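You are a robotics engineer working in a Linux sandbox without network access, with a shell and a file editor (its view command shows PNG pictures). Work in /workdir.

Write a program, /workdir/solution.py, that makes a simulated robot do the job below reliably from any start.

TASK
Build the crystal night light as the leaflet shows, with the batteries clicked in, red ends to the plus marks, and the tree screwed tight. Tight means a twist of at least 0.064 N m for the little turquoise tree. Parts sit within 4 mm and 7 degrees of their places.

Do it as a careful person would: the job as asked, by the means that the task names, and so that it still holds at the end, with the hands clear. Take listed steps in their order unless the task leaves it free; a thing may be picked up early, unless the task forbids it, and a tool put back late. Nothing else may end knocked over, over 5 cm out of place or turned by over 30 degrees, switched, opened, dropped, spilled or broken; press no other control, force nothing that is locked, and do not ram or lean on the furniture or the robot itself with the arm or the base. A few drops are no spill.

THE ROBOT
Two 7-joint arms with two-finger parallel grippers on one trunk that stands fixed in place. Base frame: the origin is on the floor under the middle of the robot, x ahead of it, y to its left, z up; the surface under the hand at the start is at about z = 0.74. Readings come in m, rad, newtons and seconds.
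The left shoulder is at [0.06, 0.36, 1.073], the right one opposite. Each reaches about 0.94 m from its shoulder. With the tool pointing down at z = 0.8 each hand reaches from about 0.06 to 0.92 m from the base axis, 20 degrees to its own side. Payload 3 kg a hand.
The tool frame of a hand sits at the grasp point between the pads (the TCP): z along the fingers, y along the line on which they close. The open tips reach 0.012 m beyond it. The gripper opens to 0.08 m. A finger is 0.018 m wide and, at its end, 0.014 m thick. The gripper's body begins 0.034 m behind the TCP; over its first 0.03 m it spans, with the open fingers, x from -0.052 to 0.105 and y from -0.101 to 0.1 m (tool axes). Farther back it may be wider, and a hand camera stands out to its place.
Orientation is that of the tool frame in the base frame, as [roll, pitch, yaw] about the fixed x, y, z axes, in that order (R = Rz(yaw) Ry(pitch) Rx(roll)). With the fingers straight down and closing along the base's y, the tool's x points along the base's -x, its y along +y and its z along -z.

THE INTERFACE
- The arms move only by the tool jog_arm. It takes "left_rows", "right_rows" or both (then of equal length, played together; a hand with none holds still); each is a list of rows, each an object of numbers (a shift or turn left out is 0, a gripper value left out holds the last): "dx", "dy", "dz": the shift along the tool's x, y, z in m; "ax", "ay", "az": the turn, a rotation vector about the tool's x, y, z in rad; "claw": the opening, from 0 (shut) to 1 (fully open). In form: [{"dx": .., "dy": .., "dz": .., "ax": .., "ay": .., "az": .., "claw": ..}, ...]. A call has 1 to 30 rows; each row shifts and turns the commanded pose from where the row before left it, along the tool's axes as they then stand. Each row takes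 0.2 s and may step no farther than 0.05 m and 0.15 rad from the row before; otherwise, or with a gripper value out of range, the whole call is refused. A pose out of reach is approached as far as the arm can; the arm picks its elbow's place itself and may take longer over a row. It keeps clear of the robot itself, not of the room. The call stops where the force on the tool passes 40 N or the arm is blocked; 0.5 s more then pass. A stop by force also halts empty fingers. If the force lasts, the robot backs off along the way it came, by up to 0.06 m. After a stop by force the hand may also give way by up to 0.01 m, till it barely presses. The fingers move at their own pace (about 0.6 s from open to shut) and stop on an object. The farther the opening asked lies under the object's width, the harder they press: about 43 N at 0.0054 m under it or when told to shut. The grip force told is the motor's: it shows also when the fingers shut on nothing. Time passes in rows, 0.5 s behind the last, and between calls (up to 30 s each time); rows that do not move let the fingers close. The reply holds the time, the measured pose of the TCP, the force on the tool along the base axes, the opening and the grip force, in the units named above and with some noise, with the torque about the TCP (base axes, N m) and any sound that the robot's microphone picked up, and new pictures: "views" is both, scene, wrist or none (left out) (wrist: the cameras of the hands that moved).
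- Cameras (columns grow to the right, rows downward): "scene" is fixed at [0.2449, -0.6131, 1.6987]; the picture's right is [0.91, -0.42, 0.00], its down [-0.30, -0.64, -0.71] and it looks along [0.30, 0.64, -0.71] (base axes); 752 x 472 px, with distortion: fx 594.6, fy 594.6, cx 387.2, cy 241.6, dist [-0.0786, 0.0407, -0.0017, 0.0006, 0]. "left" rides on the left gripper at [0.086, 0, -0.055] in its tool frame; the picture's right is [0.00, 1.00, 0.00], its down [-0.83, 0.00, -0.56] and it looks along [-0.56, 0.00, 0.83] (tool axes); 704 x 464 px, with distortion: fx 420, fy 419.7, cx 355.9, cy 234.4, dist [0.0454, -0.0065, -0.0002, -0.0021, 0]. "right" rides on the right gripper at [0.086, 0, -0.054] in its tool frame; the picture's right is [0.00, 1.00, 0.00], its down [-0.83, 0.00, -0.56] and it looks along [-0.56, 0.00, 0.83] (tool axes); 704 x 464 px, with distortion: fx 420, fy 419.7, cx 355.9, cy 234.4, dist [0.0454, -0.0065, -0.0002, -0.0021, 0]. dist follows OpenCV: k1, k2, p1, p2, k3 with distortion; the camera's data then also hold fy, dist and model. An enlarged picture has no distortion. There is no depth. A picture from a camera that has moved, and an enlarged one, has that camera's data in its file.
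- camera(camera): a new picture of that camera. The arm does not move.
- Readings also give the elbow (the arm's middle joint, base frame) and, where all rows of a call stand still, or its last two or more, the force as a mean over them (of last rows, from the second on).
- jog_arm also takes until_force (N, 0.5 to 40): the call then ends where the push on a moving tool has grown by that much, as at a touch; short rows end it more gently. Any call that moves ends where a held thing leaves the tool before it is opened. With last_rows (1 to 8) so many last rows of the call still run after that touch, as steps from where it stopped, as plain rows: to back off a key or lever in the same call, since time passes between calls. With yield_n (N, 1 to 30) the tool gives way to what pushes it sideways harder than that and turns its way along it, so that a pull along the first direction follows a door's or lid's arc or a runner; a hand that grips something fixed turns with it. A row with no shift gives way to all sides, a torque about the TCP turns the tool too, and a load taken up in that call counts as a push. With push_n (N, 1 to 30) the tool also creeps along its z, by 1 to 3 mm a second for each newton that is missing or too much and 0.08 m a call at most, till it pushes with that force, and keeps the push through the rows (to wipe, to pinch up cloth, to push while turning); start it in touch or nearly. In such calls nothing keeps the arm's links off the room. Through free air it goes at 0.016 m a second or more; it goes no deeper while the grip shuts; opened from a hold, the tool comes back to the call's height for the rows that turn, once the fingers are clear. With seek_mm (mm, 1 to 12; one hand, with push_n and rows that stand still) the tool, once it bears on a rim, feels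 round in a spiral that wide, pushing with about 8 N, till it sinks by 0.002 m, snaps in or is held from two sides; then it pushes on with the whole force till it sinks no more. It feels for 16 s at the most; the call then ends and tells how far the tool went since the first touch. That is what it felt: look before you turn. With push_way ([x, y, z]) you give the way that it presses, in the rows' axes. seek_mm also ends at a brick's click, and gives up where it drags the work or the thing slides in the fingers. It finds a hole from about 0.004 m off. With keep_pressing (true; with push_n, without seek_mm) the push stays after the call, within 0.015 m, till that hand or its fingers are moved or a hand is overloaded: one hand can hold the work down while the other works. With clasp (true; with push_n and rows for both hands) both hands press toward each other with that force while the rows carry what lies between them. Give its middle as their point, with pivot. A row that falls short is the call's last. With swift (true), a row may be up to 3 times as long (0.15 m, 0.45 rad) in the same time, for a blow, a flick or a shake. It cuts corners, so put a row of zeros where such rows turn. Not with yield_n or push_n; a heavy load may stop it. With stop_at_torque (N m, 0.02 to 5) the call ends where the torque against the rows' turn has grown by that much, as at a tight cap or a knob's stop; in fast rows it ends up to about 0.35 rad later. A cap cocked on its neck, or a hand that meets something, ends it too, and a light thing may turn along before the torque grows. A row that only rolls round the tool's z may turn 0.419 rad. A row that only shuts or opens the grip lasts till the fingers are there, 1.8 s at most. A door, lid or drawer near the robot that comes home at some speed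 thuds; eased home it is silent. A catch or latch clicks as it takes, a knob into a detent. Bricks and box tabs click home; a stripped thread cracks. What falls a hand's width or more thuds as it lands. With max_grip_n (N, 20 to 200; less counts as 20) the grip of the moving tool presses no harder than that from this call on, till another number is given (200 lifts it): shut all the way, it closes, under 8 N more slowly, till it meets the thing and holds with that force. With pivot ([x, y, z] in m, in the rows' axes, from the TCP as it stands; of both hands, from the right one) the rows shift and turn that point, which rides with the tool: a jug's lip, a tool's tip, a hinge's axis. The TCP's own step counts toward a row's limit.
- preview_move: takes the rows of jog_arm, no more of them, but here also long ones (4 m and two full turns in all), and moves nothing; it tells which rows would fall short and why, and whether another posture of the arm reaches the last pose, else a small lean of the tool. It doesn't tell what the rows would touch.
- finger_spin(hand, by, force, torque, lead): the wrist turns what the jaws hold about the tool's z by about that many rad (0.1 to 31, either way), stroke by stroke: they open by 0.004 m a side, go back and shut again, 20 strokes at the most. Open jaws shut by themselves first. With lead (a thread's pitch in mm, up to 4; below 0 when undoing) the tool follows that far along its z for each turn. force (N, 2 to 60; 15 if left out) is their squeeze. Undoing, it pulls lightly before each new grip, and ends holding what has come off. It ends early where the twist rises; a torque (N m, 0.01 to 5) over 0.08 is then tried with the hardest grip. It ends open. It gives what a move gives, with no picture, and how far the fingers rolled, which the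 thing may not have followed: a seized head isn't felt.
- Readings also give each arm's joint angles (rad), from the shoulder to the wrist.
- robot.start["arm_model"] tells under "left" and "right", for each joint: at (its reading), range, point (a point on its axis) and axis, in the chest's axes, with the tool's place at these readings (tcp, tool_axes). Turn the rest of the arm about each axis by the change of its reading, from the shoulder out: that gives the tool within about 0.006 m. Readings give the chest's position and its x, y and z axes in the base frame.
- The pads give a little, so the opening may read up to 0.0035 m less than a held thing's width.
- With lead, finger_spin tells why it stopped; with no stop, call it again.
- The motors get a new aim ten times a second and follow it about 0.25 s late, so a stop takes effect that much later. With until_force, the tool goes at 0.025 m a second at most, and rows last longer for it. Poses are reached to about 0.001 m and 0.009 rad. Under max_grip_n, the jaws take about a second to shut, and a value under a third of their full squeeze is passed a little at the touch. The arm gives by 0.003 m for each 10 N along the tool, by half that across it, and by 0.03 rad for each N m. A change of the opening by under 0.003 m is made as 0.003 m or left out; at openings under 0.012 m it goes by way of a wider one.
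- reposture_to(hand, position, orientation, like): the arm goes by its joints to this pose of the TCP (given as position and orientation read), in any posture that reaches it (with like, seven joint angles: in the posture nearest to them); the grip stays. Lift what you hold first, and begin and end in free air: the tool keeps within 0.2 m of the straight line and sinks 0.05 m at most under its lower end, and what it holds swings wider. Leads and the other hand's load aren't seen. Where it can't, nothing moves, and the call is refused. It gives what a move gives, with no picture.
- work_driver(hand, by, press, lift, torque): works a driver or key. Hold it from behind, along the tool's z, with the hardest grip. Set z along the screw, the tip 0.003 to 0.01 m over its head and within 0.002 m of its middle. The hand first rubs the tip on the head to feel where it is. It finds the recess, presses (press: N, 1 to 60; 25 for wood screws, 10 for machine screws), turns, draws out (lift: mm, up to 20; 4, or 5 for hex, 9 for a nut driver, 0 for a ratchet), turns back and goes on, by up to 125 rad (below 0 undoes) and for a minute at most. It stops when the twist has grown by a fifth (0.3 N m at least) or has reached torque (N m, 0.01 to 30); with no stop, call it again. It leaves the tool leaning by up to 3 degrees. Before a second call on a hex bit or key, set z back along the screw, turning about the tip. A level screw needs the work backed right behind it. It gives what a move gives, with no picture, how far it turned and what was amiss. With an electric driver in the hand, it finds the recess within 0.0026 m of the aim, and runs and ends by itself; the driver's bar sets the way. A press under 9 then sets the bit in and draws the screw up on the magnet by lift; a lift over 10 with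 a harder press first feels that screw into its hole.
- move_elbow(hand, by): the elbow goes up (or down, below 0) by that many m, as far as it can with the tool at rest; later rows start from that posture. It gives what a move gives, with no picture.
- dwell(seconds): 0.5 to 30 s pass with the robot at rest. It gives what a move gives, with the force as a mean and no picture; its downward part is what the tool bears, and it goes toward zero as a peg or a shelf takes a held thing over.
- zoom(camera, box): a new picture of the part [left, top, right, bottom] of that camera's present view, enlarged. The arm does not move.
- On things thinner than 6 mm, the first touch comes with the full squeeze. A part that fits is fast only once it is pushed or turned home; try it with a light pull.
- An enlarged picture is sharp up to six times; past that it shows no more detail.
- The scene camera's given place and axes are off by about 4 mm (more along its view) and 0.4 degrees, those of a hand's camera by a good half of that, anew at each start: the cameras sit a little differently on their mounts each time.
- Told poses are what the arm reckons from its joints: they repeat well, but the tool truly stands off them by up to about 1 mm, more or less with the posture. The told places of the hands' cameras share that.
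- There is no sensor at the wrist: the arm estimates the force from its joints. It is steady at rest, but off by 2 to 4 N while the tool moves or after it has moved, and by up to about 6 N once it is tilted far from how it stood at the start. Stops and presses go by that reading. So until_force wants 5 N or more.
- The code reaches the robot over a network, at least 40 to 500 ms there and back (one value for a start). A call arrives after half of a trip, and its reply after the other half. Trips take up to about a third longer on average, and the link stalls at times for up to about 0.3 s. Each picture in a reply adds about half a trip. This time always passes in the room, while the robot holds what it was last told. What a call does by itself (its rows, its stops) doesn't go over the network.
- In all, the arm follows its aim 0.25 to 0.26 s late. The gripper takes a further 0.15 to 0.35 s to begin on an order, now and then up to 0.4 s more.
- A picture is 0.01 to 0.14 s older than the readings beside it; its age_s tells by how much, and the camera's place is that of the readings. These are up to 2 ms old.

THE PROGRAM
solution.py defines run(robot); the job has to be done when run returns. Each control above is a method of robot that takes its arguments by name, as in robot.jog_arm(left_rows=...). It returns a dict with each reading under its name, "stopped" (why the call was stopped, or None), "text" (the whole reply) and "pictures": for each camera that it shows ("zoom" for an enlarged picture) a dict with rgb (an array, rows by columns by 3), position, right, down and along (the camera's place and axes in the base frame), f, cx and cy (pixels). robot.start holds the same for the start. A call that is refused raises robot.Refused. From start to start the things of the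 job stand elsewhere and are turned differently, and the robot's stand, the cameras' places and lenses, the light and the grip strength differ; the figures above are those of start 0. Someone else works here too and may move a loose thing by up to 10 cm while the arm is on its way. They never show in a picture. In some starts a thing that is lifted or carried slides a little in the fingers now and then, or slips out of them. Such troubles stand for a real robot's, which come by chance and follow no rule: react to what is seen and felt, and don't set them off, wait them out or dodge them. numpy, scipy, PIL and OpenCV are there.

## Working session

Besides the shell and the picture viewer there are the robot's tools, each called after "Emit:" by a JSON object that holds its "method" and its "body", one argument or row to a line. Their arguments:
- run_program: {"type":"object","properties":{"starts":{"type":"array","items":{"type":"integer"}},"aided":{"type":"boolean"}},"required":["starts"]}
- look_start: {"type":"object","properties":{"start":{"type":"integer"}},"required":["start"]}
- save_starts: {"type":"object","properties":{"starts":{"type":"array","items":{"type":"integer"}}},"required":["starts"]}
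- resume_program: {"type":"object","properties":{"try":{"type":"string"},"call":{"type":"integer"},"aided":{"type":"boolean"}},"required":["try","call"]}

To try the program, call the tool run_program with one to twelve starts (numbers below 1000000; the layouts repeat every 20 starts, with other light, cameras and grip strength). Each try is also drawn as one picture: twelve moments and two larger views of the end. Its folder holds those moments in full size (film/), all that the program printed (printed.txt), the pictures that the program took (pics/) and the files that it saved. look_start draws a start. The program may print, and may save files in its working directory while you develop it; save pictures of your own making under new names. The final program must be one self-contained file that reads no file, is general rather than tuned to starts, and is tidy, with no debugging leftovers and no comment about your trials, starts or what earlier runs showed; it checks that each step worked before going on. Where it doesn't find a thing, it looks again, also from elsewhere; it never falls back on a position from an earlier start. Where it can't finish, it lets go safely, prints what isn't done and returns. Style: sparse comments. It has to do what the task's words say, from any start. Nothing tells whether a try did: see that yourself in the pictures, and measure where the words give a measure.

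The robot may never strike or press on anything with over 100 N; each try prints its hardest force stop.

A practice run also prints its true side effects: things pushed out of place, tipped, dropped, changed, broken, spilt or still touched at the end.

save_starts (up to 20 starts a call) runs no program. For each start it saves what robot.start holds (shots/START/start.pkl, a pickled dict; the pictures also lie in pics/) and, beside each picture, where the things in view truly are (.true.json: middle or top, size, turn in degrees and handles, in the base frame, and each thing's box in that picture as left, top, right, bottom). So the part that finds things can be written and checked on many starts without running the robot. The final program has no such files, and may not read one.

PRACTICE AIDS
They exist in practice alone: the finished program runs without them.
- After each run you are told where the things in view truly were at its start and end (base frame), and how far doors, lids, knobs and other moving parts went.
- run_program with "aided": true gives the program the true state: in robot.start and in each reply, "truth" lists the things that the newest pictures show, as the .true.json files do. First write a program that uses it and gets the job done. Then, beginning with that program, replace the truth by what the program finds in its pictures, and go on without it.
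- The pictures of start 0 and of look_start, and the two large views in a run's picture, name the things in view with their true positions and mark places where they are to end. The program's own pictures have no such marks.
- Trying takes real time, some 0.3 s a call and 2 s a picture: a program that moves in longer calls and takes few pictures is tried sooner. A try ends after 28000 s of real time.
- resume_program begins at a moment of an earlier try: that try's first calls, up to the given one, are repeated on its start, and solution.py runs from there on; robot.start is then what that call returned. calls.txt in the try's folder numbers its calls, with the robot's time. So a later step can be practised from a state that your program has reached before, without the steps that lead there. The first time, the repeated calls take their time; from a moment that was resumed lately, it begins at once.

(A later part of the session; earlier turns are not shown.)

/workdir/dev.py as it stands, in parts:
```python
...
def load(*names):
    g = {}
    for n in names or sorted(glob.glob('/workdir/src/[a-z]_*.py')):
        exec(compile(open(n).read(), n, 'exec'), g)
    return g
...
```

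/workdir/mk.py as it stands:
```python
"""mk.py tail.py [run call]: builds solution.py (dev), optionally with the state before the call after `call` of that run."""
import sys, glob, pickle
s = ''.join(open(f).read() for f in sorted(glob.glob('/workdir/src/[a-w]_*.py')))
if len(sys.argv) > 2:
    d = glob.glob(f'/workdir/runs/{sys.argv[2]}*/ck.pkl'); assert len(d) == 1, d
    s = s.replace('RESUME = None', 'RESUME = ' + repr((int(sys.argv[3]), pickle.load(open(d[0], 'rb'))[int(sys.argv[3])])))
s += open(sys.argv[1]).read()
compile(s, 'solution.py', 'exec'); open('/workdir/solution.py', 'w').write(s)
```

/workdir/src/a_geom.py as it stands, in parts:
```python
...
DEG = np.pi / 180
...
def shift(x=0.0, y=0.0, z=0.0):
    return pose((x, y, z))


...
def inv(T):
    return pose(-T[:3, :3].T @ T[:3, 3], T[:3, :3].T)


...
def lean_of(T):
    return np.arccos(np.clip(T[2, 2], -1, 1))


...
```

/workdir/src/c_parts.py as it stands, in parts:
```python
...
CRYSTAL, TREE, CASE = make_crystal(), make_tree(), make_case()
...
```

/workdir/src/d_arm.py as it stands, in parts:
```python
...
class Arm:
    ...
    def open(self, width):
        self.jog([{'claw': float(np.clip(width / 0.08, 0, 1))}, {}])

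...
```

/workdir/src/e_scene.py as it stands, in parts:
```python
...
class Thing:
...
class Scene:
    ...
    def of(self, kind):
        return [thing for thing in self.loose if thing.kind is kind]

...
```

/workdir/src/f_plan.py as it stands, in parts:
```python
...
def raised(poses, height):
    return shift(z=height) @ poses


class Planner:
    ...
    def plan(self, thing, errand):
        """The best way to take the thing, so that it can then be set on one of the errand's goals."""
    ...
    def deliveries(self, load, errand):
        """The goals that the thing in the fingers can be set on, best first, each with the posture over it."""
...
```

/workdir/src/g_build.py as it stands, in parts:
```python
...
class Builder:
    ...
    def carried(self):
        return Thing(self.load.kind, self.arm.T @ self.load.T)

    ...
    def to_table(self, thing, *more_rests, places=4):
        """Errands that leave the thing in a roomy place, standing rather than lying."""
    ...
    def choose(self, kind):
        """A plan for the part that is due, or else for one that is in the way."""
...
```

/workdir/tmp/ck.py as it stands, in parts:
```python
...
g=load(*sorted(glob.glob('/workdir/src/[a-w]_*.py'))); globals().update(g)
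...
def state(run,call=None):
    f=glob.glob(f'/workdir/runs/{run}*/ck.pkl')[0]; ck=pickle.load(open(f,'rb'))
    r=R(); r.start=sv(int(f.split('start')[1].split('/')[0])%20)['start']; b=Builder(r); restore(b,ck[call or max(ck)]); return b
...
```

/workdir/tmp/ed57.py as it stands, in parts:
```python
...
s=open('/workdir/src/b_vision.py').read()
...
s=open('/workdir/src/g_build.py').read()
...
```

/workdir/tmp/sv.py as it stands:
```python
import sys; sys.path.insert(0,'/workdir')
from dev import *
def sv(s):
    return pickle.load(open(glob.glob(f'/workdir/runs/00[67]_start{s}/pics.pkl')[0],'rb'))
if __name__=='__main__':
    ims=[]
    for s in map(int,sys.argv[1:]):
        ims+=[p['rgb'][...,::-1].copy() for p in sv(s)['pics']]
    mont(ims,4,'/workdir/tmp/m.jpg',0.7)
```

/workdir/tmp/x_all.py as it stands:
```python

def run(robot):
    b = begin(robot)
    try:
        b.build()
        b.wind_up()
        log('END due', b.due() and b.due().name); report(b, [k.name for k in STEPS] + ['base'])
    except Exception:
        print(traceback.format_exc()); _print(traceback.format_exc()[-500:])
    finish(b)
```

Emit:
{"method": "run_program", "body": {
  "starts": [108,109,110,111,112,113,114,115,116,117,118,119],
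  "aided": false
}}

```text
start 108: the program ran to its end; ended at 4430 s after 2094 calls; force stops 0; side effects: none; picture: runs/051_start108/film.png
truly, at the start (base frame, m): weighted lamp base middle [0.589, 0.217, 0.764], turned 89.0 degrees; green lamp board middle [0.467, 0.434, 0.746], turned 107.0 degrees; lamp cover middle [0.612, 0.432, 0.775], turned -65.0 degrees; rose quartz crystal middle [0.393, 0.019, 0.759], turned -47.0 degrees; rose quartz crystal middle [0.419, 0.339, 0.759], turned 45.0 degrees; rose quartz crystal middle [0.402, 0.214, 0.759], turned -111.0 degrees; rose quartz crystal middle [0.467, 0.205, 0.759], turned 85.0 degrees; clear case middle [0.782, 0.432, 0.822], turned -116.0 degrees; blue battery middle [0.41, 0.16, 0.747], turned -122.0 degrees; blue battery middle [0.503, -0.086, 0.747], turned 31.0 degrees; blue battery middle [0.432, 0.272, 0.747], turned 134.0 degrees; little turquoise tree middle [0.465, -0.006, 0.761], turned 85.0 degrees; battery rest middle [0.476, 0.075, 0.748], turned -90.0 degrees; stand shelf middle [0.456, -0.215, 0.758], turned -90.0 degrees; stand shelf middle [0.534, -0.215, 0.758], turned -90.0 degrees; crystal block middle [0.606, 0.05, 0.748], turned -90.0 degrees
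truly, at the end (base frame, m): weighted lamp base middle [0.588, 0.218, 0.764], turned 89.0 degrees; lamp cover middle [0.589, 0.217, 0.793], turned -91.0 degrees; rose quartz crystal middle [0.557, 0.25, 0.818], turned 0.0 degrees; rose quartz crystal middle [0.622, 0.183, 0.818], turned 60.0 degrees; rose quartz crystal middle [0.623, 0.25, 0.818], turned -61.0 degrees; rose quartz crystal middle [0.556, 0.184, 0.818], turned 119.0 degrees; clear case middle [0.782, 0.432, 0.822], turned -116.0 degrees; little turquoise tree middle [0.597, 0.424, 0.774], turned 45.0 degrees; stepped side middle [0.583, -0.601, 0.85], turned -90.0 degrees; stepped side middle [0.583, -0.649, 0.85], turned -90.0 degrees; walnut stand base middle [0.583, -0.45, 0.749], turned -90.0 degrees; orange carnelian tree middle [0.471, -0.715, 0.772], turned -90.0 degrees; slotted block middle [0.584, -0.625, 0.75], turned -90.0 degrees; purple amethyst tree middle [0.551, -0.715, 0.772], turned -90.0 degrees; leaflet middle [0.844, 0.098, 0.873], turned -99.0 degrees; crystal block middle [0.606, 0.05, 0.748], turned -90.0 degrees
Setback: the tree is not where it was
Not done; still to be fitted: tree, case.

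start 109: the program ran to its end; ended at 810 s after 434 calls; force stops 0; side effects: none; picture: runs/051_start109/film.png
truly, at the start (base frame, m): weighted lamp base middle [0.597, 0.197, 0.764], turned -87.0 degrees; green lamp board middle [0.458, 0.38, 0.746], turned -88.0 degrees; lamp cover middle [0.609, 0.4, 0.775], turned 144.0 degrees; rose quartz crystal middle [0.72, 0.007, 0.759], turned -21.0 degrees; rose quartz crystal middle [0.464, 0.236, 0.759], turned -59.0 degrees; rose quartz crystal middle [0.685, -0.018, 0.759], turned 68.0 degrees; rose quartz crystal middle [0.683, 0.059, 0.759], turned 87.0 degrees; clear case middle [0.799, 0.49, 0.822], turned -81.0 degrees; blue battery middle [0.415, 0.429, 0.747], turned 18.0 degrees; blue battery middle [0.414, 0.166, 0.747], turned -44.0 degrees; blue battery middle [0.625, -0.084, 0.747], turned -26.0 degrees; little turquoise tree middle [0.463, 0.005, 0.761], turned 89.0 degrees; stand shelf middle [0.456, -0.215, 0.758], turned -90.0 degrees; battery rest middle [0.443, 0.125, 0.748], turned -87.0 degrees; stand shelf middle [0.534, -0.215, 0.758], turned -90.0 degrees; crystal block middle [0.606, 0.05, 0.748], turned -90.0 degrees
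truly, at the end (base frame, m): weighted lamp base middle [0.598, 0.197, 0.764], turned -87.0 degrees; lamp cover middle [0.598, 0.197, 0.793], turned 93.0 degrees; rose quartz crystal middle [0.629, 0.231, 0.818], turned 3.0 degrees; rose quartz crystal middle [0.563, 0.227, 0.818], turned -56.0 degrees; rose quartz crystal middle [0.567, 0.162, 0.818], turned 63.0 degrees; rose quartz crystal middle [0.632, 0.165, 0.818], turned 64.0 degrees; clear case middle [0.598, 0.197, 0.84], turned -87.0 degrees; little turquoise tree middle [0.598, 0.197, 0.855], turned 79.0 degrees; stepped side middle [0.583, -0.601, 0.85], turned -90.0 degrees; stepped side middle [0.583, -0.649, 0.85], turned -90.0 degrees; walnut stand base middle [0.583, -0.45, 0.749], turned -90.0 degrees; orange carnelian tree middle [0.471, -0.715, 0.772], turned -90.0 degrees; slotted block middle [0.584, -0.625, 0.75], turned -90.0 degrees; purple amethyst tree middle [0.551, -0.715, 0.772], turned -90.0 degrees; leaflet middle [0.878, 0.168, 0.873], turned -96.0 degrees; crystal block middle [0.606, 0.05, 0.748], turned -90.0 degrees
Setback: the cover is not where it was
The night light is built.

start 110: the program ran to its end; ended at 822 s after 436 calls; force stops 0; side effects: none; picture: runs/051_start110/film.png
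truly, at the start (base frame, m): weighted lamp base middle [0.543, 0.196, 0.764], turned 168.0 degrees; green lamp board middle [0.419, 0.345, 0.746], turned -96.0 degrees; lamp cover middle [0.557, 0.403, 0.775], turned 2.0 degrees; rose quartz crystal middle [0.411, 0.133, 0.759], turned -29.0 degrees; rose quartz crystal middle [0.362, 0.094, 0.759], turned -102.0 degrees; rose quartz crystal middle [0.593, 0.072, 0.759], turned 96.0 degrees; rose quartz crystal middle [0.403, -0.051, 0.759], turned -70.0 degrees; clear case middle [0.732, 0.4, 0.822], turned -146.0 degrees; blue battery middle [0.429, -0.113, 0.747], turned 168.0 degrees; blue battery middle [0.365, 0.184, 0.747], turned -49.0 degrees; blue battery middle [0.392, 0.342, 0.749], turned -106.0 degrees; little turquoise tree middle [0.543, -0.098, 0.761], turned 37.0 degrees; crystal block middle [0.556, 0.0, 0.748], turned -90.0 degrees; leaflet middle [0.801, 0.067, 0.873], turned -89.0 degrees; battery rest middle [0.426, 0.025, 0.748], turned -90.0 degrees; green sign middle [0.631, -0.265, 0.779], turned -90.0 degrees
truly, at the end (base frame, m): weighted lamp base middle [0.542, 0.196, 0.764], turned 167.0 degrees; lamp cover middle [0.542, 0.195, 0.793], turned -13.0 degrees; rose quartz crystal middle [0.503, 0.17, 0.818], turned -12.0 degrees; rose quartz crystal middle [0.517, 0.234, 0.818], turned -74.0 degrees; rose quartz crystal middle [0.568, 0.156, 0.818], turned 110.0 degrees; rose quartz crystal middle [0.581, 0.22, 0.818], turned -10.0 degrees; clear case middle [0.541, 0.195, 0.84], turned 167.0 degrees; little turquoise tree middle [0.542, 0.195, 0.855], turned 107.0 degrees; stepped side middle [0.533, -0.651, 0.85], turned -90.0 degrees; walnut stand base middle [0.533,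 -0.5, 0.749], turned -90.0 degrees; stepped side middle [0.533, -0.699, 0.85], turned -90.0 degrees; slotted block middle [0.534, -0.675, 0.75], turned -90.0 degrees; leaflet middle [0.801, 0.067, 0.873], turned -89.0 degrees; orange carnelian tree middle [0.421, -0.765, 0.772], turned -90.0 degrees; purple amethyst tree middle [0.501, -0.765, 0.772], turned -90.0 degrees; stand shelf middle [0.484, -0.265, 0.758], turned -90.0 degrees
The night light is built.

start 111: the program ran to its end; ended at 841 s after 423 calls; force stops 0; side effects: none; picture: runs/051_start111/film.png
truly, at the start (base frame, m): weighted lamp base middle [0.473, 0.173, 0.764], turned 90.0 degrees; green lamp board middle [0.344, 0.451, 0.746], turned -73.0 degrees; lamp cover middle [0.48, 0.351, 0.775], turned -76.0 degrees; rose quartz crystal middle [0.594, 0.259, 0.759], turned -75.0 degrees; rose quartz crystal middle [0.335, 0.292, 0.759], turned -89.0 degrees; rose quartz crystal middle [0.466, -0.109, 0.759], turned 35.0 degrees; rose quartz crystal middle [0.585, 0.023, 0.759], turned 52.0 degrees; clear case middle [0.655, 0.386, 0.822], turned 82.0 degrees; blue battery middle [0.336, 0.139, 0.747], turned -145.0 degrees; blue battery middle [0.364, 0.209, 0.747], turned -49.0 degrees; blue battery middle [0.379, 0.314, 0.747], turned 123.0 degrees; little turquoise tree middle [0.383, -0.062, 0.761], turned 174.0 degrees; leaflet middle [0.764, 0.034, 0.873], turned -102.0 degrees; crystal block middle [0.506, 0.0, 0.748], turned -90.0 degrees; green sign middle [0.581, -0.265, 0.779], turned -90.0 degrees; battery rest middle [0.376, 0.025, 0.748], turned -90.0 degrees
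truly, at the end (base frame, m): weighted lamp base middle [0.473, 0.173, 0.764], turned 90.0 degrees; lamp cover middle [0.473, 0.173, 0.793], turned -90.0 degrees; rose quartz crystal middle [0.441, 0.14, 0.818], turned -120.0 degrees; rose quartz crystal middle [0.44, 0.206, 0.818], turned -119.0 degrees; rose quartz crystal middle [0.507, 0.141, 0.818], turned 61.0 degrees; rose quartz crystal middle [0.505, 0.206, 0.818], turned 61.0 degrees; clear case middle [0.473, 0.173, 0.84], turned 91.0 degrees; little turquoise tree middle [0.473, 0.173, 0.855], turned 103.0 degrees; stepped side middle [0.483, -0.651, 0.85], turned -90.0 degrees; stepped side middle [0.483, -0.699, 0.85], turned -90.0 degrees; walnut stand base middle [0.483, -0.5, 0.749], turned -90.0 degrees; slotted block middle [0.484, -0.675, 0.75], turned -90.0 degrees; purple amethyst tree middle [0.451, -0.765, 0.772], turned -90.0 degrees; stand shelf middle [0.434, -0.265, 0.758], turned -90.0 degrees; green sign middle [0.581, -0.265, 0.779], turned -90.0 degrees; leaflet middle [0.764, 0.034, 0.873], turned -102.0 degrees
The night light is built.

start 112: the program ran to its end; ended at 905 s after 452 calls; force stops 0; side effects: none; picture: runs/051_start112/film.png
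truly, at the start (base frame, m): weighted lamp base middle [0.503, 0.209, 0.764], turned -14.0 degrees; green lamp board middle [0.434, 0.375, 0.746], turned 174.0 degrees; lamp cover middle [0.565, 0.373, 0.775], turned -97.0 degrees; rose quartz crystal middle [0.486, -0.076, 0.759], turned -115.0 degrees; rose quartz crystal middle [0.704, 0.175, 0.759], turned 77.0 degrees; rose quartz crystal middle [0.499, 0.082, 0.759], turned -88.0 degrees; rose quartz crystal middle [0.481, -0.132, 0.759], turned 62.0 degrees; clear case middle [0.768, 0.422, 0.822], turned 44.0 degrees; blue battery middle [0.613, -0.09, 0.747], turned -153.0 degrees; blue battery middle [0.684, -0.091, 0.747], turned 7.0 degrees; blue battery middle [0.65, 0.258, 0.747], turned 143.0 degrees; little turquoise tree middle [0.669, 0.087, 0.761], turned -125.0 degrees; stand shelf middle [0.534, -0.265, 0.758], turned -90.0 degrees; stand shelf middle [0.612, -0.265, 0.758], turned -90.0 degrees; green sign middle [0.681, -0.265, 0.779], turned -90.0 degrees; shelf rest middle [0.561, -0.265, 0.754], turned -90.0 degrees
truly, at the end (base frame, m): weighted lamp base middle [0.504, 0.21, 0.764], turned -14.0 degrees; lamp cover middle [0.504, 0.21, 0.793], turned -103.0 degrees; rose quartz crystal middle [0.543, 0.233, 0.818], turned -103.0 degrees; rose quartz crystal middle [0.479, 0.248, 0.818], turned 77.0 degrees; rose quartz crystal middle [0.528, 0.17, 0.818], turned -44.0 degrees; rose quartz crystal middle [0.464, 0.185, 0.818], turned 137.0 degrees; clear case middle [0.504, 0.209, 0.84], turned -13.0 degrees; little turquoise tree middle [0.504, 0.21, 0.855], turned 116.0 degrees; stepped side middle [0.583, -0.651, 0.85], turned -90.0 degrees; walnut stand base middle [0.583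, -0.5, 0.749], turned -90.0 degrees; stepped side middle [0.583, -0.699, 0.85], turned -90.0 degrees; leaflet middle [0.87, 0.103, 0.873], turned -94.0 degrees; slotted block middle [0.584, -0.675, 0.75], turned -90.0 degrees; orange carnelian tree middle [0.471, -0.765, 0.772], turned -90.0 degrees; stand shelf middle [0.456, -0.265, 0.758], turned -90.0 degrees; stand shelf middle [0.534, -0.265, 0.758], turned -90.0 degrees
Setback: the battery is not where it was
The night light is built.

start 113: the program ran to its end; ended at 820 s after 448 calls; force stops 0; side effects: none; picture: runs/051_start113/film.png
truly, at the start (base frame, m): weighted lamp base middle [0.583, 0.189, 0.764], turned -86.0 degrees; green lamp board middle [0.452, 0.374, 0.746], turned -71.0 degrees; lamp cover middle [0.6, 0.396, 0.775], turned -38.0 degrees; rose quartz crystal middle [0.48, 0.174, 0.759], turned 84.0 degrees; rose quartz crystal middle [0.711, 0.086, 0.759], turned 19.0 degrees; rose quartz crystal middle [0.474, -0.041, 0.759], turned 157.0 degrees; rose quartz crystal middle [0.68, 0.004, 0.759], turned -53.0 degrees; clear case middle [0.807, 0.428, 0.822], turned 155.0 degrees; blue battery middle [0.44, 0.093, 0.747], turned -73.0 degrees; blue battery middle [0.407, -0.101, 0.747], turned -7.0 degrees; blue battery middle [0.446, 0.333, 0.749], turned -40.0 degrees; little turquoise tree middle [0.666, -0.097, 0.761], turned 11.0 degrees; green sign middle [0.681, -0.265, 0.779], turned -90.0 degrees; stand shelf middle [0.612, -0.265, 0.758], turned -90.0 degrees; crystal block middle [0.606, 0.0, 0.748], turned -90.0 degrees; shelf rest middle [0.561, -0.265, 0.754], turned -90.0 degrees
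truly, at the end (base frame, m): weighted lamp base middle [0.583, 0.188, 0.764], turned -86.0 degrees; lamp cover middle [0.583, 0.188, 0.793], turned -85.0 degrees; rose quartz crystal middle [0.548, 0.218, 0.818], turned 65.0 degrees; rose quartz crystal middle [0.618, 0.157, 0.818], turned 4.0 degrees; rose quartz crystal middle [0.552, 0.152, 0.818], turned -177.0 degrees; rose quartz crystal middle [0.613, 0.223, 0.818], turned 7.0 degrees; clear case middle [0.581, 0.188, 0.84], turned 95.0 degrees; little turquoise tree middle [0.583, 0.188, 0.855], turned 146.0 degrees; stepped side middle [0.583, -0.651, 0.85], turned -90.0 degrees; walnut stand base middle [0.583, -0.5, 0.749], turned -90.0 degrees; stepped side middle [0.583, -0.699, 0.85], turned -90.0 degrees; leaflet middle [0.877, 0.095, 0.873], turned -100.0 degrees; slotted block middle [0.584, -0.675, 0.75], turned -90.0 degrees; orange carnelian tree middle [0.471, -0.765, 0.772], turned -90.0 degrees; stand shelf middle [0.456, -0.265, 0.758], turned -90.0 degrees; stand shelf middle [0.534, -0.265, 0.758], turned -90.0 degrees
Setback: the hand was stopped: stopped in row 2 (left hand): the held thing left the tool; the commanded pose is now the measured one
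The night light is built.

start 114: the program ran to its end; ended at 789 s after 409 calls; force stops 0; side effects: none; picture: runs/051_start114/film.png
truly, at the start (base frame, m): weighted lamp base middle [0.561, 0.213, 0.764], turned -10.0 degrees; green lamp board middle [0.393, 0.286, 0.746], turned -8.0 degrees; lamp cover middle [0.53, 0.443, 0.775], turned 128.0 degrees; rose quartz crystal middle [0.513, 0.332, 0.759], turned -148.0 degrees; rose quartz crystal middle [0.666, 0.103, 0.759], turned 14.0 degrees; rose quartz crystal middle [0.357, 0.212, 0.759], turned -150.0 degrees; rose quartz crystal middle [0.517, 0.097, 0.759], turned 108.0 degrees; clear case middle [0.748, 0.401, 0.822], turned -21.0 degrees; blue battery middle [0.383, 0.282, 0.76], turned 52.0 degrees; blue battery middle [0.364, -0.064, 0.747], turned -6.0 degrees; blue battery middle [0.416, 0.111, 0.747], turned 159.0 degrees; little turquoise tree middle [0.561, -0.092, 0.761], turned 95.0 degrees; battery rest middle [0.426, 0.025, 0.748], turned -90.0 degrees; crystal block middle [0.556, 0.0, 0.748], turned -90.0 degrees; stand shelf middle [0.406, -0.265, 0.758], turned -90.0 degrees; stand shelf middle [0.484, -0.265, 0.758], turned -90.0 degrees
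truly, at the end (base frame, m): weighted lamp base middle [0.562, 0.212, 0.764], turned -11.0 degrees; lamp cover middle [0.562, 0.211, 0.793], turned 79.0 degrees; rose quartz crystal middle [0.535, 0.25, 0.818], turned -130.0 degrees; rose quartz crystal middle [0.588, 0.173, 0.818], turned -11.0 degrees; rose quartz crystal middle [0.601, 0.238, 0.818], turned -132.0 degrees; rose quartz crystal middle [0.523, 0.186, 0.818], turned 109.0 degrees; clear case middle [0.561, 0.211, 0.84], turned -11.0 degrees; little turquoise tree middle [0.562, 0.211, 0.855], turned 74.0 degrees; stepped side middle [0.533, -0.651, 0.85], turned -90.0 degrees; walnut stand base middle [0.533, -0.5, 0.749], turned -90.0 degrees; stepped side middle [0.533, -0.699, 0.85], turned -90.0 degrees; slotted block middle [0.534, -0.675, 0.75], turned -90.0 degrees; orange carnelian tree middle [0.421, -0.765, 0.772], turned -90.0 degrees; leaflet middle [0.822, 0.076, 0.873], turned -100.0 degrees; purple amethyst tree middle [0.501, -0.765, 0.772], turned -90.0 degrees; stand shelf middle [0.484, -0.265, 0.758], turned -90.0 degrees
The night light is built.

start 115: the program ran to its end; ended at 2095 s after 1413 calls; force stops 0; side effects: none; picture: runs/051_start115/film.png
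truly, at the start (base frame, m): weighted lamp base middle [0.538, 0.169, 0.764], turned -97.0 degrees; green lamp board middle [0.34, 0.225, 0.746], turned 94.0 degrees; lamp cover middle [0.409, 0.361, 0.775], turned -63.0 degrees; rose quartz crystal middle [0.411, 0.142, 0.759], turned 140.0 degrees; rose quartz crystal middle [0.409, 0.2, 0.759], turned -9.0 degrees; rose quartz crystal middle [0.374, 0.149, 0.759], turned 76.0 degrees; rose quartz crystal middle [0.453, -0.106, 0.759], turned 25.0 degrees; clear case middle [0.683, 0.419, 0.822], turned 12.0 degrees; blue battery middle [0.295, 0.108, 0.747], turned -118.0 degrees; blue battery middle [0.556, -0.087, 0.747], turned 27.0 degrees; blue battery middle [0.291, 0.013, 0.747], turned 121.0 degrees; little turquoise tree middle [0.34, -0.07, 0.761], turned 48.0 degrees; green sign middle [0.581, -0.265, 0.779], turned -90.0 degrees; crystal block middle [0.506, 0.0, 0.748], turned -90.0 degrees; battery rest middle [0.376, 0.025, 0.748], turned -90.0 degrees; stand shelf middle [0.512, -0.265, 0.758], turned -90.0 degrees
truly, at the end (base frame, m): weighted lamp base middle [0.493, 0.221, 0.764], turned -96.0 degrees; lamp cover middle [0.493, 0.221, 0.793], turned -95.0 degrees; rose quartz crystal middle [0.458, 0.191, 0.818], turned 115.0 degrees; rose quartz crystal middle [0.464, 0.256, 0.818], turned 114.0 degrees; rose quartz crystal middle [0.529, 0.251, 0.818], turned 115.0 degrees; rose quartz crystal middle [0.523, 0.185, 0.818], turned 55.0 degrees; clear case middle [0.494, 0.221, 0.84], turned -5.0 degrees; little turquoise tree middle [0.493, 0.221, 0.855], turned 122.0 degrees; stepped side middle [0.483, -0.651, 0.85], turned -90.0 degrees; stepped side middle [0.483, -0.699,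 0.85], turned -90.0 degrees; walnut stand base middle [0.483, -0.5, 0.749], turned -90.0 degrees; slotted block middle [0.484, -0.675, 0.75], turned -90.0 degrees; purple amethyst tree middle [0.451, -0.765, 0.772], turned -90.0 degrees; stand shelf middle [0.434, -0.265, 0.758], turned -90.0 degrees; leaflet middle [0.795, 0.102, 0.873], turned -86.0 degrees; green sign middle [0.581, -0.265, 0.779], turned -90.0 degrees
Setback: the base is not where it was
Setback: the table's edges are not seen
Setback: the crystal is not where it was
Setback: the crystal is not where it was
Setback: the crystal is not where it was
Setback: the crystal is not where it was
Setback: the crystal is not where it was
Setback: the crystal is not where it was
Setback: the crystal is not where it was
Setback: the crystal is not where it was
Setback: the crystal is not where it was
Setback: the crystal is not where it was
Setback: the crystal is not where it was
Setback: the crystal is not where it was
Setback: the crystal is not where it was
Setback: the crystal is not where it was
Setback: the crystal is not where it was
Setback: the crystal is not where it was
Setback: the crystal is not where it was
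The night light is built.

start 116: the program ran to its end; ended at 904 s after 456 calls; force stops 0; side effects: none; picture: runs/051_start116/film.png
truly, at the start (base frame, m): weighted lamp base middle [0.362, 0.142, 0.764], turned 3.0 degrees; green lamp board middle [0.344, 0.41, 0.746], turned 155.0 degrees; lamp cover middle [0.531, 0.323, 0.775], turned -98.0 degrees; rose quartz crystal middle [0.577, -0.05, 0.759], turned -9.0 degrees; rose quartz crystal middle [0.527, 0.043, 0.759], turned -150.0 degrees; rose quartz crystal middle [0.495, 0.226, 0.759], turned -119.0 degrees; rose quartz crystal middle [0.26, 0.084, 0.759], turned -63.0 degrees; clear case middle [0.686, 0.402, 0.822], turned -70.0 degrees; blue battery middle [0.422, -0.107, 0.747], turned -76.0 degrees; blue battery middle [0.257, 0.028, 0.747], turned 89.0 degrees; blue battery middle [0.259, 0.19, 0.747], turned 86.0 degrees; little turquoise tree middle [0.317, -0.07, 0.761], turned 64.0 degrees; green sign middle [0.531, -0.265, 0.779], turned -90.0 degrees; stand shelf middle [0.462, -0.265, 0.758], turned -90.0 degrees; shelf rest middle [0.411, -0.265, 0.754], turned -90.0 degrees; stand shelf middle [0.384, -0.265, 0.758], turned -90.0 degrees
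truly, at the end (base frame, m): weighted lamp base middle [0.363, 0.142, 0.764], turned 3.0 degrees; lamp cover middle [0.363, 0.142, 0.793], turned -86.0 degrees; rose quartz crystal middle [0.332, 0.107, 0.818], turned -26.0 degrees; rose quartz crystal middle [0.397, 0.111, 0.818], turned -146.0 degrees; rose quartz crystal middle [0.393, 0.177, 0.818], turned -146.0 degrees; rose quartz crystal middle [0.328, 0.172, 0.818], turned -26.0 degrees; clear case middle [0.363, 0.143, 0.84], turned -86.0 degrees; little turquoise tree middle [0.363, 0.142, 0.855], turned 41.0 degrees; stepped side middle [0.433, -0.651, 0.85], turned -90.0 degrees; stepped side middle [0.433, -0.699, 0.85], turned -90.0 degrees; walnut stand base middle [0.433, -0.5, 0.749], turned -90.0 degrees; leaflet middle [0.72, -0.43, 0.873], turned -90.0 degrees; slotted block middle [0.434, -0.675, 0.75], turned -90.0 degrees; green sign middle [0.531, -0.265, 0.779], turned -90.0 degrees; purple amethyst tree middle [0.401, -0.765, 0.772], turned -90.0 degrees; stand shelf middle [0.462, -0.265, 0.758], turned -90.0 degrees
The night light is built.

start 117: the program ran to its end; ended at 1056 s after 484 calls; force stops 0; side effects: none; picture: runs/051_start117/film.png
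truly, at the start (base frame, m): weighted lamp base middle [0.425, 0.279, 0.764], turned -87.0 degrees; green lamp board middle [0.296, 0.425, 0.746], turned -91.0 degrees; lamp cover middle [0.428, 0.431, 0.775], turned 177.0 degrees; rose quartz crystal middle [0.297, 0.018, 0.759], turned -61.0 degrees; rose quartz crystal middle [0.566, 0.199, 0.759], turned 75.0 degrees; rose quartz crystal middle [0.541, 0.165, 0.759], turned -89.0 degrees; rose quartz crystal middle [0.269, 0.077, 0.759], turned 123.0 degrees; clear case middle [0.579, 0.517, 0.822], turned 93.0 degrees; blue battery middle [0.538, 0.295, 0.747], turned -121.0 degrees; blue battery middle [0.494, 0.005, 0.747], turned -46.0 degrees; blue battery middle [0.331, 0.27, 0.747], turned -97.0 degrees; little turquoise tree middle [0.274, 0.264, 0.761], turned -39.0 degrees; stand shelf middle [0.384, -0.165, 0.758], turned -90.0 degrees; stand shelf middle [0.462, -0.165, 0.758], turned -90.0 degrees; green sign middle [0.531, -0.165, 0.779], turned -90.0 degrees; shelf rest middle [0.411, -0.165, 0.754], turned -90.0 degrees
truly, at the end (base frame, m): weighted lamp base middle [0.425, 0.279, 0.764], turned -87.0 degrees; lamp cover middle [0.425, 0.279, 0.793], turned -176.0 degrees; rose quartz crystal middle [0.46, 0.249, 0.818], turned -26.0 degrees; rose quartz crystal middle [0.39, 0.31, 0.818], turned 95.0 degrees; rose quartz crystal middle [0.394, 0.244, 0.818], turned -87.0 degrees; rose quartz crystal middle [0.456, 0.314, 0.818], turned -147.0 degrees; clear case middle [0.426, 0.279, 0.84], turned -176.0 degrees; little turquoise tree middle [0.425, 0.279, 0.855], turned 166.0 degrees; stepped side middle [0.433, -0.551, 0.85], turned -90.0 degrees; stepped side middle [0.433, -0.599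, 0.85], turned -90.0 degrees; slotted block middle [0.434, -0.575, 0.75], turned -90.0 degrees; purple amethyst tree middle [0.401, -0.665, 0.772], turned -90.0 degrees; walnut stand base middle [0.433, -0.4, 0.749], turned -90.0 degrees; leaflet middle [0.72, -0.33, 0.873], turned -90.0 degrees; leaflet middle [0.727, 0.137, 0.873], turned -100.0 degrees; crystal block middle [0.456, 0.1, 0.748], turned -90.0 degrees
Setback: the arm was stopped: stopped (left hand): the held thing left the tool; the commanded pose is now the measured one
Setback: the cover is not where it was
The night light is built.

start 118: the program ran to its end; ended at 960 s after 514 calls; force stops 2, the hardest at 40 N; side effects: none; picture: runs/051_start118/film.png
truly, at the start (base frame, m): weighted lamp base middle [0.33, 0.185, 0.764], turned -96.0 degrees; green lamp board middle [0.319, 0.411, 0.746], turned -70.0 degrees; lamp cover middle [0.529, 0.271, 0.775], turned -171.0 degrees; rose quartz crystal middle [0.342, 0.324, 0.759], turned 57.0 degrees; rose quartz crystal middle [0.581, -0.045, 0.759], turned 138.0 degrees; rose quartz crystal middle [0.568, 0.106, 0.759], turned 139.0 degrees; rose quartz crystal middle [0.435, 0.249, 0.759], turned -63.0 degrees; clear case middle [0.573, 0.464, 0.822], turned 87.0 degrees; blue battery middle [0.526, 0.15, 0.747], turned 78.0 degrees; blue battery middle [0.289, 0.04, 0.747], turned -166.0 degrees; blue battery middle [0.305, 0.438, 0.749], turned 14.0 degrees; little turquoise tree middle [0.281, -0.021, 0.761], turned 83.0 degrees; crystal block middle [0.456, 0.05, 0.748], turned -90.0 degrees; leaflet middle [0.726, 0.173, 0.873], turned -92.0 degrees; battery rest middle [0.326, 0.075, 0.748], turned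 -90.0 degrees; green sign middle [0.531, -0.215, 0.779], turned -90.0 degrees
truly, at the end (base frame, m): weighted lamp base middle [0.331, 0.184, 0.764], turned -96.0 degrees; lamp cover middle [0.331, 0.184, 0.793], turned 174.0 degrees; rose quartz crystal middle [0.302, 0.221, 0.818], turned -66.0 degrees; rose quartz crystal middle [0.294, 0.155, 0.818], turned 175.0 degrees; rose quartz crystal middle [0.359, 0.148, 0.818], turned 115.0 degrees; rose quartz crystal middle [0.367, 0.214, 0.818], turned -66.0 degrees; clear case middle [0.33, 0.184, 0.84], turned 84.0 degrees; little turquoise tree middle [0.331, 0.184, 0.855], turned 108.0 degrees; stepped side middle [0.433, -0.601, 0.85], turned -90.0 degrees; stepped side middle [0.433, -0.649, 0.85], turned -90.0 degrees; walnut stand base middle [0.433, -0.45, 0.749], turned -90.0 degrees; slotted block middle [0.434, -0.625, 0.75], turned -90.0 degrees; purple amethyst tree middle [0.401, -0.715, 0.772], turned -90.0 degrees; leaflet middle [0.72, -0.38, 0.873], turned -90.0 degrees; leaflet middle [0.726, 0.173, 0.873], turned -92.0 degrees; crystal block middle [0.456, 0.05, 0.748], turned -90.0 degrees
The night light is built.

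start 119: the program ran to its end; ended at 956 s after 434 calls; force stops 0; side effects: none; picture: runs/051_start119/film.png
truly, at the start (base frame, m): weighted lamp base middle [0.551, 0.145, 0.764], turned -90.0 degrees; green lamp board middle [0.486, 0.368, 0.746], turned -146.0 degrees; lamp cover middle [0.645, 0.296, 0.775], turned -69.0 degrees; rose quartz crystal middle [0.433, 0.186, 0.759], turned -146.0 degrees; rose quartz crystal middle [0.443, -0.087, 0.759], turned 159.0 degrees; rose quartz crystal middle [0.684, -0.133, 0.759], turned -129.0 degrees; rose quartz crystal middle [0.519, -0.091, 0.759], turned -100.0 degrees; clear case middle [0.841, 0.406, 0.822], turned -8.0 degrees; blue battery middle [0.404, 0.107, 0.747], turned -19.0 degrees; blue battery middle [0.687, 0.065, 0.747], turned -86.0 degrees; blue battery middle [0.475, 0.01, 0.759], turned 65.0 degrees; little turquoise tree middle [0.576, -0.104, 0.761], turned 109.0 degrees; green sign middle [0.681, -0.265, 0.779], turned -90.0 degrees; stand shelf middle [0.612, -0.265, 0.758], turned -90.0 degrees; shelf rest middle [0.561, -0.265, 0.754], turned -90.0 degrees; crystal block middle [0.606, 0.0, 0.748], turned -90.0 degrees
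truly, at the end (base frame, m): weighted lamp base middle [0.552, 0.144, 0.764], turned -91.0 degrees; lamp cover middle [0.551, 0.145, 0.793], turned -91.0 degrees; rose quartz crystal middle [0.52, 0.178, 0.818], turned -180.0 degrees; rose quartz crystal middle [0.519, 0.113, 0.818], turned 178.0 degrees; rose quartz crystal middle [0.584, 0.111, 0.818], turned -121.0 degrees; rose quartz crystal middle [0.585, 0.177, 0.818], turned -61.0 degrees; clear case middle [0.55, 0.146, 0.84], turned -1.0 degrees; little turquoise tree middle [0.551, 0.145, 0.855], turned 50.0 degrees; stepped side middle [0.583, -0.651, 0.85], turned -90.0 degrees; walnut stand base middle [0.583, -0.5, 0.749], turned -90.0 degrees; stepped side middle [0.583, -0.699, 0.85], turned -90.0 degrees; slotted block middle [0.584, -0.675, 0.75], turned -90.0 degrees; orange carnelian tree middle [0.471, -0.765, 0.772], turned -90.0 degrees; stand shelf middle [0.456, -0.265, 0.758], turned -90.0 degrees; leaflet middle [0.862, 0.037, 0.873], turned -80.0 degrees; stand shelf middle [0.534, -0.265, 0.758], turned -90.0 degrees
The night light is built.
```

```bash
cd /workdir; ls runs/051_start108 runs/051_start108/pics | head -20; ls runs/051_start108/pics | wc -l; md5sum solution.py
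```

```text
runs/051_start108:
calls.txt
film
film.png
pics
printed.txt
solution.py

runs/051_start108/pics:
000_left.json
000_left.png
000_right.json
000_right.png
000_scene.json
000_scene.png
005_left.json
005_left.png
009_left.json
009_left.png
011_left.json
1156
5296f2c928bae0be88f9ddc9c677b3ec  solution.py
```

View /workdir/runs/051_start108/film.png

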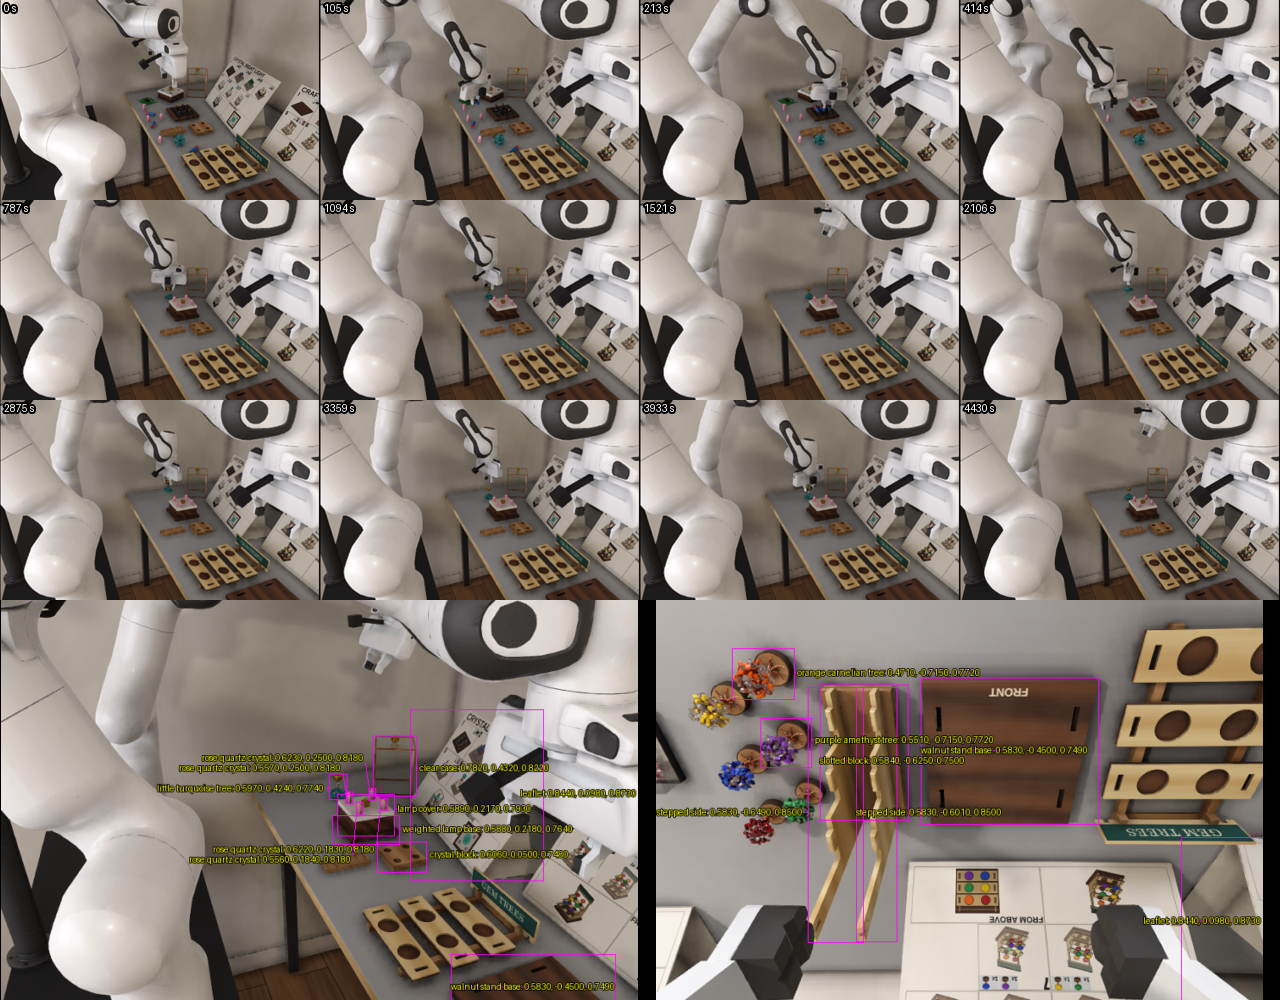

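```bash
cd /workdir; (echo "MOST_MOVES, MOST_SETBACKS = 16, 5"; cat tmp/x_all.py) > tmp/x_short.py; python mk.py tmp/x_short.py; cat tmp/ck.py | cut -c1-220
```

```text
import sys; sys.path.insert(0,'/workdir'); sys.path.insert(0,'/workdir/tmp')
from sv import *
import os
g=load(*sorted(glob.glob('/workdir/src/[a-w]_*.py'))); globals().update(g)
class R: pass
def state(run,call=None):
    f=glob.glob(f'/workdir/runs/{run}*/ck.pkl')[0]; ck=pickle.load(open(f,'rb'))
    r=R(); r.start=sv(int(f.split('start')[1].split('/')[0])%20)['start']; b=Builder(r); restore(b,ck[call or max(ck)]); return b
def pic(run,n):
    f=glob.glob(f'/workdir/runs/{run}*/pics/{n:03d}_left.png')[0]; d=json.load(open(f[:-3]+'json')); d['rgb']=cv2.imread(f)[...,::-1]; return d
def calls(run):
    """my call number -> picture number, for wrist looks"""
    d=glob.glob(f'/workdir/runs/{run}*/')[0]
    mine=[int(l.split()[0]) for l in open(d+'log.txt') if re.match(r'  \d+ t=.*views=wrist',l)]
    pics=sorted(int(os.path.basename(f).split('_')[0]) for f in glob.glob(d+'pics/*_left.png'))
    return dict(zip(mine[::-1],pics[::-1]))
def view(run,call,b,over=False):
    d=glob.glob(f'/workdir/runs/{run}*/')[0]
    line=[l for l in open(d+'log.txt') if l.startswith(f'  {call} t=')][0]
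    p=pic(run,calls(run)[call]); C=pose(p['position'],Rotation.from_matrix(np.column_stack([p['right'],p['down'],p['along']])).as_matrix())
    T=C@inv(CAMERA); T[:3,3]=np.array(re.search(r'p=\[(.*?)\]',line)[1].split(),float)*MM
    w=float(re.search(r' w=([\d.]+)',line)[1])*MM
    v=View(p,T,b.arm.mount,[Box(s,T,2*MM) for s in finger_solids(w)]); v.balance(b.arm.grey)
    if over:
        s=b.scene; px=v.project(grid(range(50,400,8),range(-600,-30,8),[0])+(s.front,s.left,s.table)); px=px[v.frames(px)&pick_pixels(v.clear,px)]
        v.balance(np.median(pick_pixels(v.rgb,px),0))
    return v
```

Emit:
{"method": "run_program", "body": {
  "starts": [108,115],
  "aided": false
}}

```text
start 108: the program ran to its end; ended at 791 s after 418 calls; force stops 0; side effects: none; picture: runs/052_start108/film.png
truly, at the start (base frame, m): weighted lamp base middle [0.589, 0.217, 0.764], turned 89.0 degrees; green lamp board middle [0.467, 0.434, 0.746], turned 107.0 degrees; lamp cover middle [0.612, 0.432, 0.775], turned -65.0 degrees; rose quartz crystal middle [0.393, 0.019, 0.759], turned -47.0 degrees; rose quartz crystal middle [0.419, 0.339, 0.759], turned 45.0 degrees; rose quartz crystal middle [0.402, 0.214, 0.759], turned -111.0 degrees; rose quartz crystal middle [0.467, 0.205, 0.759], turned 85.0 degrees; clear case middle [0.782, 0.432, 0.822], turned -116.0 degrees; blue battery middle [0.41, 0.16, 0.747], turned -122.0 degrees; blue battery middle [0.503, -0.086, 0.747], turned 31.0 degrees; blue battery middle [0.432, 0.272, 0.747], turned 134.0 degrees; little turquoise tree middle [0.465, -0.006, 0.761], turned 85.0 degrees; battery rest middle [0.476, 0.075, 0.748], turned -90.0 degrees; stand shelf middle [0.456, -0.215, 0.758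], turned -90.0 degrees; stand shelf middle [0.534, -0.215, 0.758], turned -90.0 degrees; crystal block middle [0.606, 0.05, 0.748], turned -90.0 degrees
truly, at the end (base frame, m): weighted lamp base middle [0.588, 0.218, 0.764], turned 89.0 degrees; lamp cover middle [0.588, 0.217, 0.793], turned -91.0 degrees; rose quartz crystal middle [0.555, 0.25, 0.818], turned 0.0 degrees; rose quartz crystal middle [0.621, 0.25, 0.818], turned 59.0 degrees; rose quartz crystal middle [0.62, 0.184, 0.818], turned -121.0 degrees; rose quartz crystal middle [0.555, 0.184, 0.818], turned 120.0 degrees; clear case middle [0.588, 0.217, 0.84], turned 179.0 degrees; little turquoise tree middle [0.588, 0.217, 0.855], turned 137.0 degrees; stepped side middle [0.583, -0.601, 0.85], turned -90.0 degrees; stepped side middle [0.583, -0.649, 0.85], turned -90.0 degrees; walnut stand base middle [0.583, -0.45, 0.749], turned -90.0 degrees; orange carnelian tree middle [0.471, -0.715, 0.772], turned -90.0 degrees; slotted block middle [0.584, -0.625, 0.75], turned -90.0 degrees; purple amethyst tree middle [0.551, -0.715, 0.772], turned -90.0 degrees; leaflet middle [0.844, 0.098, 0.873], turned -99.0 degrees; crystal block middle [0.606, 0.05, 0.748], turned -90.0 degrees

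start 115: the program ran to its end; ended at 878 s after 466 calls; force stops 0; side effects: none; picture: runs/052_start115/film.png
truly, at the start (base frame, m): weighted lamp base middle [0.538, 0.169, 0.764], turned -97.0 degrees; green lamp board middle [0.34, 0.225, 0.746], turned 94.0 degrees; lamp cover middle [0.409, 0.361, 0.775], turned -63.0 degrees; rose quartz crystal middle [0.411, 0.142, 0.759], turned 140.0 degrees; rose quartz crystal middle [0.409, 0.2, 0.759], turned -9.0 degrees; rose quartz crystal middle [0.374, 0.149, 0.759], turned 76.0 degrees; rose quartz crystal middle [0.453, -0.106, 0.759], turned 25.0 degrees; clear case middle [0.683, 0.419, 0.822], turned 12.0 degrees; blue battery middle [0.295, 0.108, 0.747], turned -118.0 degrees; blue battery middle [0.556, -0.087, 0.747], turned 27.0 degrees; blue battery middle [0.291, 0.013, 0.747], turned 121.0 degrees; little turquoise tree middle [0.34, -0.07, 0.761], turned 48.0 degrees; green sign middle [0.581, -0.265, 0.779], turned -90.0 degrees; crystal block middle [0.506, 0.0, 0.748], turned -90.0 degrees; battery rest middle [0.376, 0.025, 0.748], turned -90.0 degrees; stand shelf middle [0.512, -0.265, 0.758], turned -90.0 degrees
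truly, at the end (base frame, m): weighted lamp base middle [0.538, 0.169, 0.764], turned -97.0 degrees; lamp cover middle [0.538, 0.169, 0.793], turned -96.0 degrees; rose quartz crystal middle [0.501, 0.14, 0.818], turned 175.0 degrees; rose quartz crystal middle [0.574, 0.198, 0.818], turned -66.0 degrees; rose quartz crystal middle [0.508, 0.205, 0.818], turned 113.0 degrees; rose quartz crystal middle [0.566, 0.132, 0.818], turned 54.0 degrees; clear case middle [0.537, 0.17, 0.84], turned -6.0 degrees; little turquoise tree middle [0.538, 0.169, 0.855], turned 138.0 degrees; stepped side middle [0.483, -0.651, 0.85], turned -90.0 degrees; stepped side middle [0.483, -0.699, 0.85], turned -90.0 degrees; walnut stand base middle [0.483, -0.5, 0.749], turned -90.0 degrees; slotted block middle [0.484, -0.675, 0.75], turned -90.0 degrees; purple amethyst tree middle [0.451, -0.765, 0.772], turned -90.0 degrees; stand shelf middle [0.434, -0.265, 0.758], turned -90.0 degrees; green sign middle [0.581, -0.265, 0.779], turned -90.0 degrees; leaflet middle [0.795, 0.102, 0.873], turned -86.0 degrees
174 Setback: the cover is not where it was
```

```bash
cd /workdir; python sm.py 052_start108 | tail -5; cat > tmp/t25.py <<'E'
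from ck import *
import builtins; P=builtins.print
g['log']=lambda *a:None
ck=pickle.load(open('/workdir/runs/052_start108/ck.pkl','rb'))
c=min(k for k,d in ck.items() if len(d['fitted'])==9)
b=state('052_start108',c); s=b.scene
t=s.of(TREE)[0]; t.T=shift(0.597,0.424,0.74)@TREE.rests[2]
P(s.front,s.left,[(x.kind.name,(x.middle*1000).round()) for x in s.loose+s.fixed])
for e,rest in zip(b.to_table(t),TREE.rests):
    P('rest',round(lean_of(rest)/DEG),len(e.goals),[(G[:2,3]*1000).round() for G in e.goals[::12]],e.leans[:3])
    for pl in (b.main,b.helper):
        p=pl.plan(t,e); P('   ',p and (round(p.cost,1),round(180-lean_of(t.T@p.grasp)/DEG),p.width))
p=b.choose(TREE); P('choose',p.cost,round(180-lean_of(t.T@p.grasp)/DEG),p.width, lean_of(p.errand.goals[0])/DEG)
s.loose.remove(t); b.load=Thing(TREE,inv(p.grasp)); b.arm.q=p.posture; b.arm.T=raised(t.T@p.grasp,0.04); b.arm.width=p.width
thing=b.carried()
for e in b.to_table(thing):
    ways=b.planner.deliveries(b.load,e); P('deliveries',round(lean_of(e.goals[0])/DEG),len(ways),[(w[0][:2,3]*1000).round() for w in ways[:3]])
E
cd tmp; python t25.py; cd ../runs/051_start108; ls pics/*left.png | sed -n '95,150p' | tr '\n' ' '
```

```text
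270 crystal c1.6 l0 w14 dq0.43@272 h-0.4 h-0.3 S0.88/0.2
305 tree c4.5 l24 w50
334 tree c0.7 l0 w50 h2.0 h2.1 rolled18.8T S0.68/0.6
389 case c1.2 l0 w23 h0.5 h0.5 S0.82/0.5
[418] END due None
pics/1238_left.png pics/1244_left.png pics/1250_left.png pics/1256_left.png pics/125_left.png pics/1261_left.png pics/1263_left.png pics/1266_left.png pics/1268_left.png pics/1274_left.png pics/1277_left.png pics/1283_left.png pics/1286_left.png pics/1288_left.png pics/128_left.png pics/1291_left.png pics/1294_left.png pics/1300_left.png pics/1303_left.png pics/1309_left.png pics/1312_left.png pics/1314_left.png pics/1317_left.png pics/1319_left.png pics/131_left.png pics/1326_left.png pics/1329_left.png pics/1335_left.png pics/1338_left.png pics/1340_left.png pics/1343_left.png pics/1345_left.png pics/1351_left.png pics/1354_left.png pics/1360_left.png pics/1363_left.png pics/1365_left.png pics/1368_left.png pics/1370_left.png pics/1376_left.png pics/1379_left.png pics/1386_left.png pics/1389_left.png pics/1391_left.png pics/1394_left.png pics/1396_left.png pics/1402_left.png pics/1405_left.png pics/140_left.png pics/1411_left.png pics/1414_left.png pics/1416_left.png pics/1419_left.png pics/1421_left.png pics/1427_left.png pics/1430_left.png Traceback (most recent call last):
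  File "/workdir/tmp/t25.py", line 6, in <module>
    b=state('052_start108',c); s=b.scene
  File "/workdir/tmp/ck.py", line 8, in state
    r=R(); r.start=sv(int(f.split('start')[1].split('/')[0])%20)['start']; b=Builder(r); restore(b,ck[call or max(ck)]); return b
                                                                             ~~~~~~~^^^
  File "/workdir/src/g_build.py", line 32, in __init__
    self.troubles = (Trouble, robot.Refused, ValueError, cv2.error)
                              ^^^^^^^^^^^^^
AttributeError: 'R' object has no attribute 'Refused'
```

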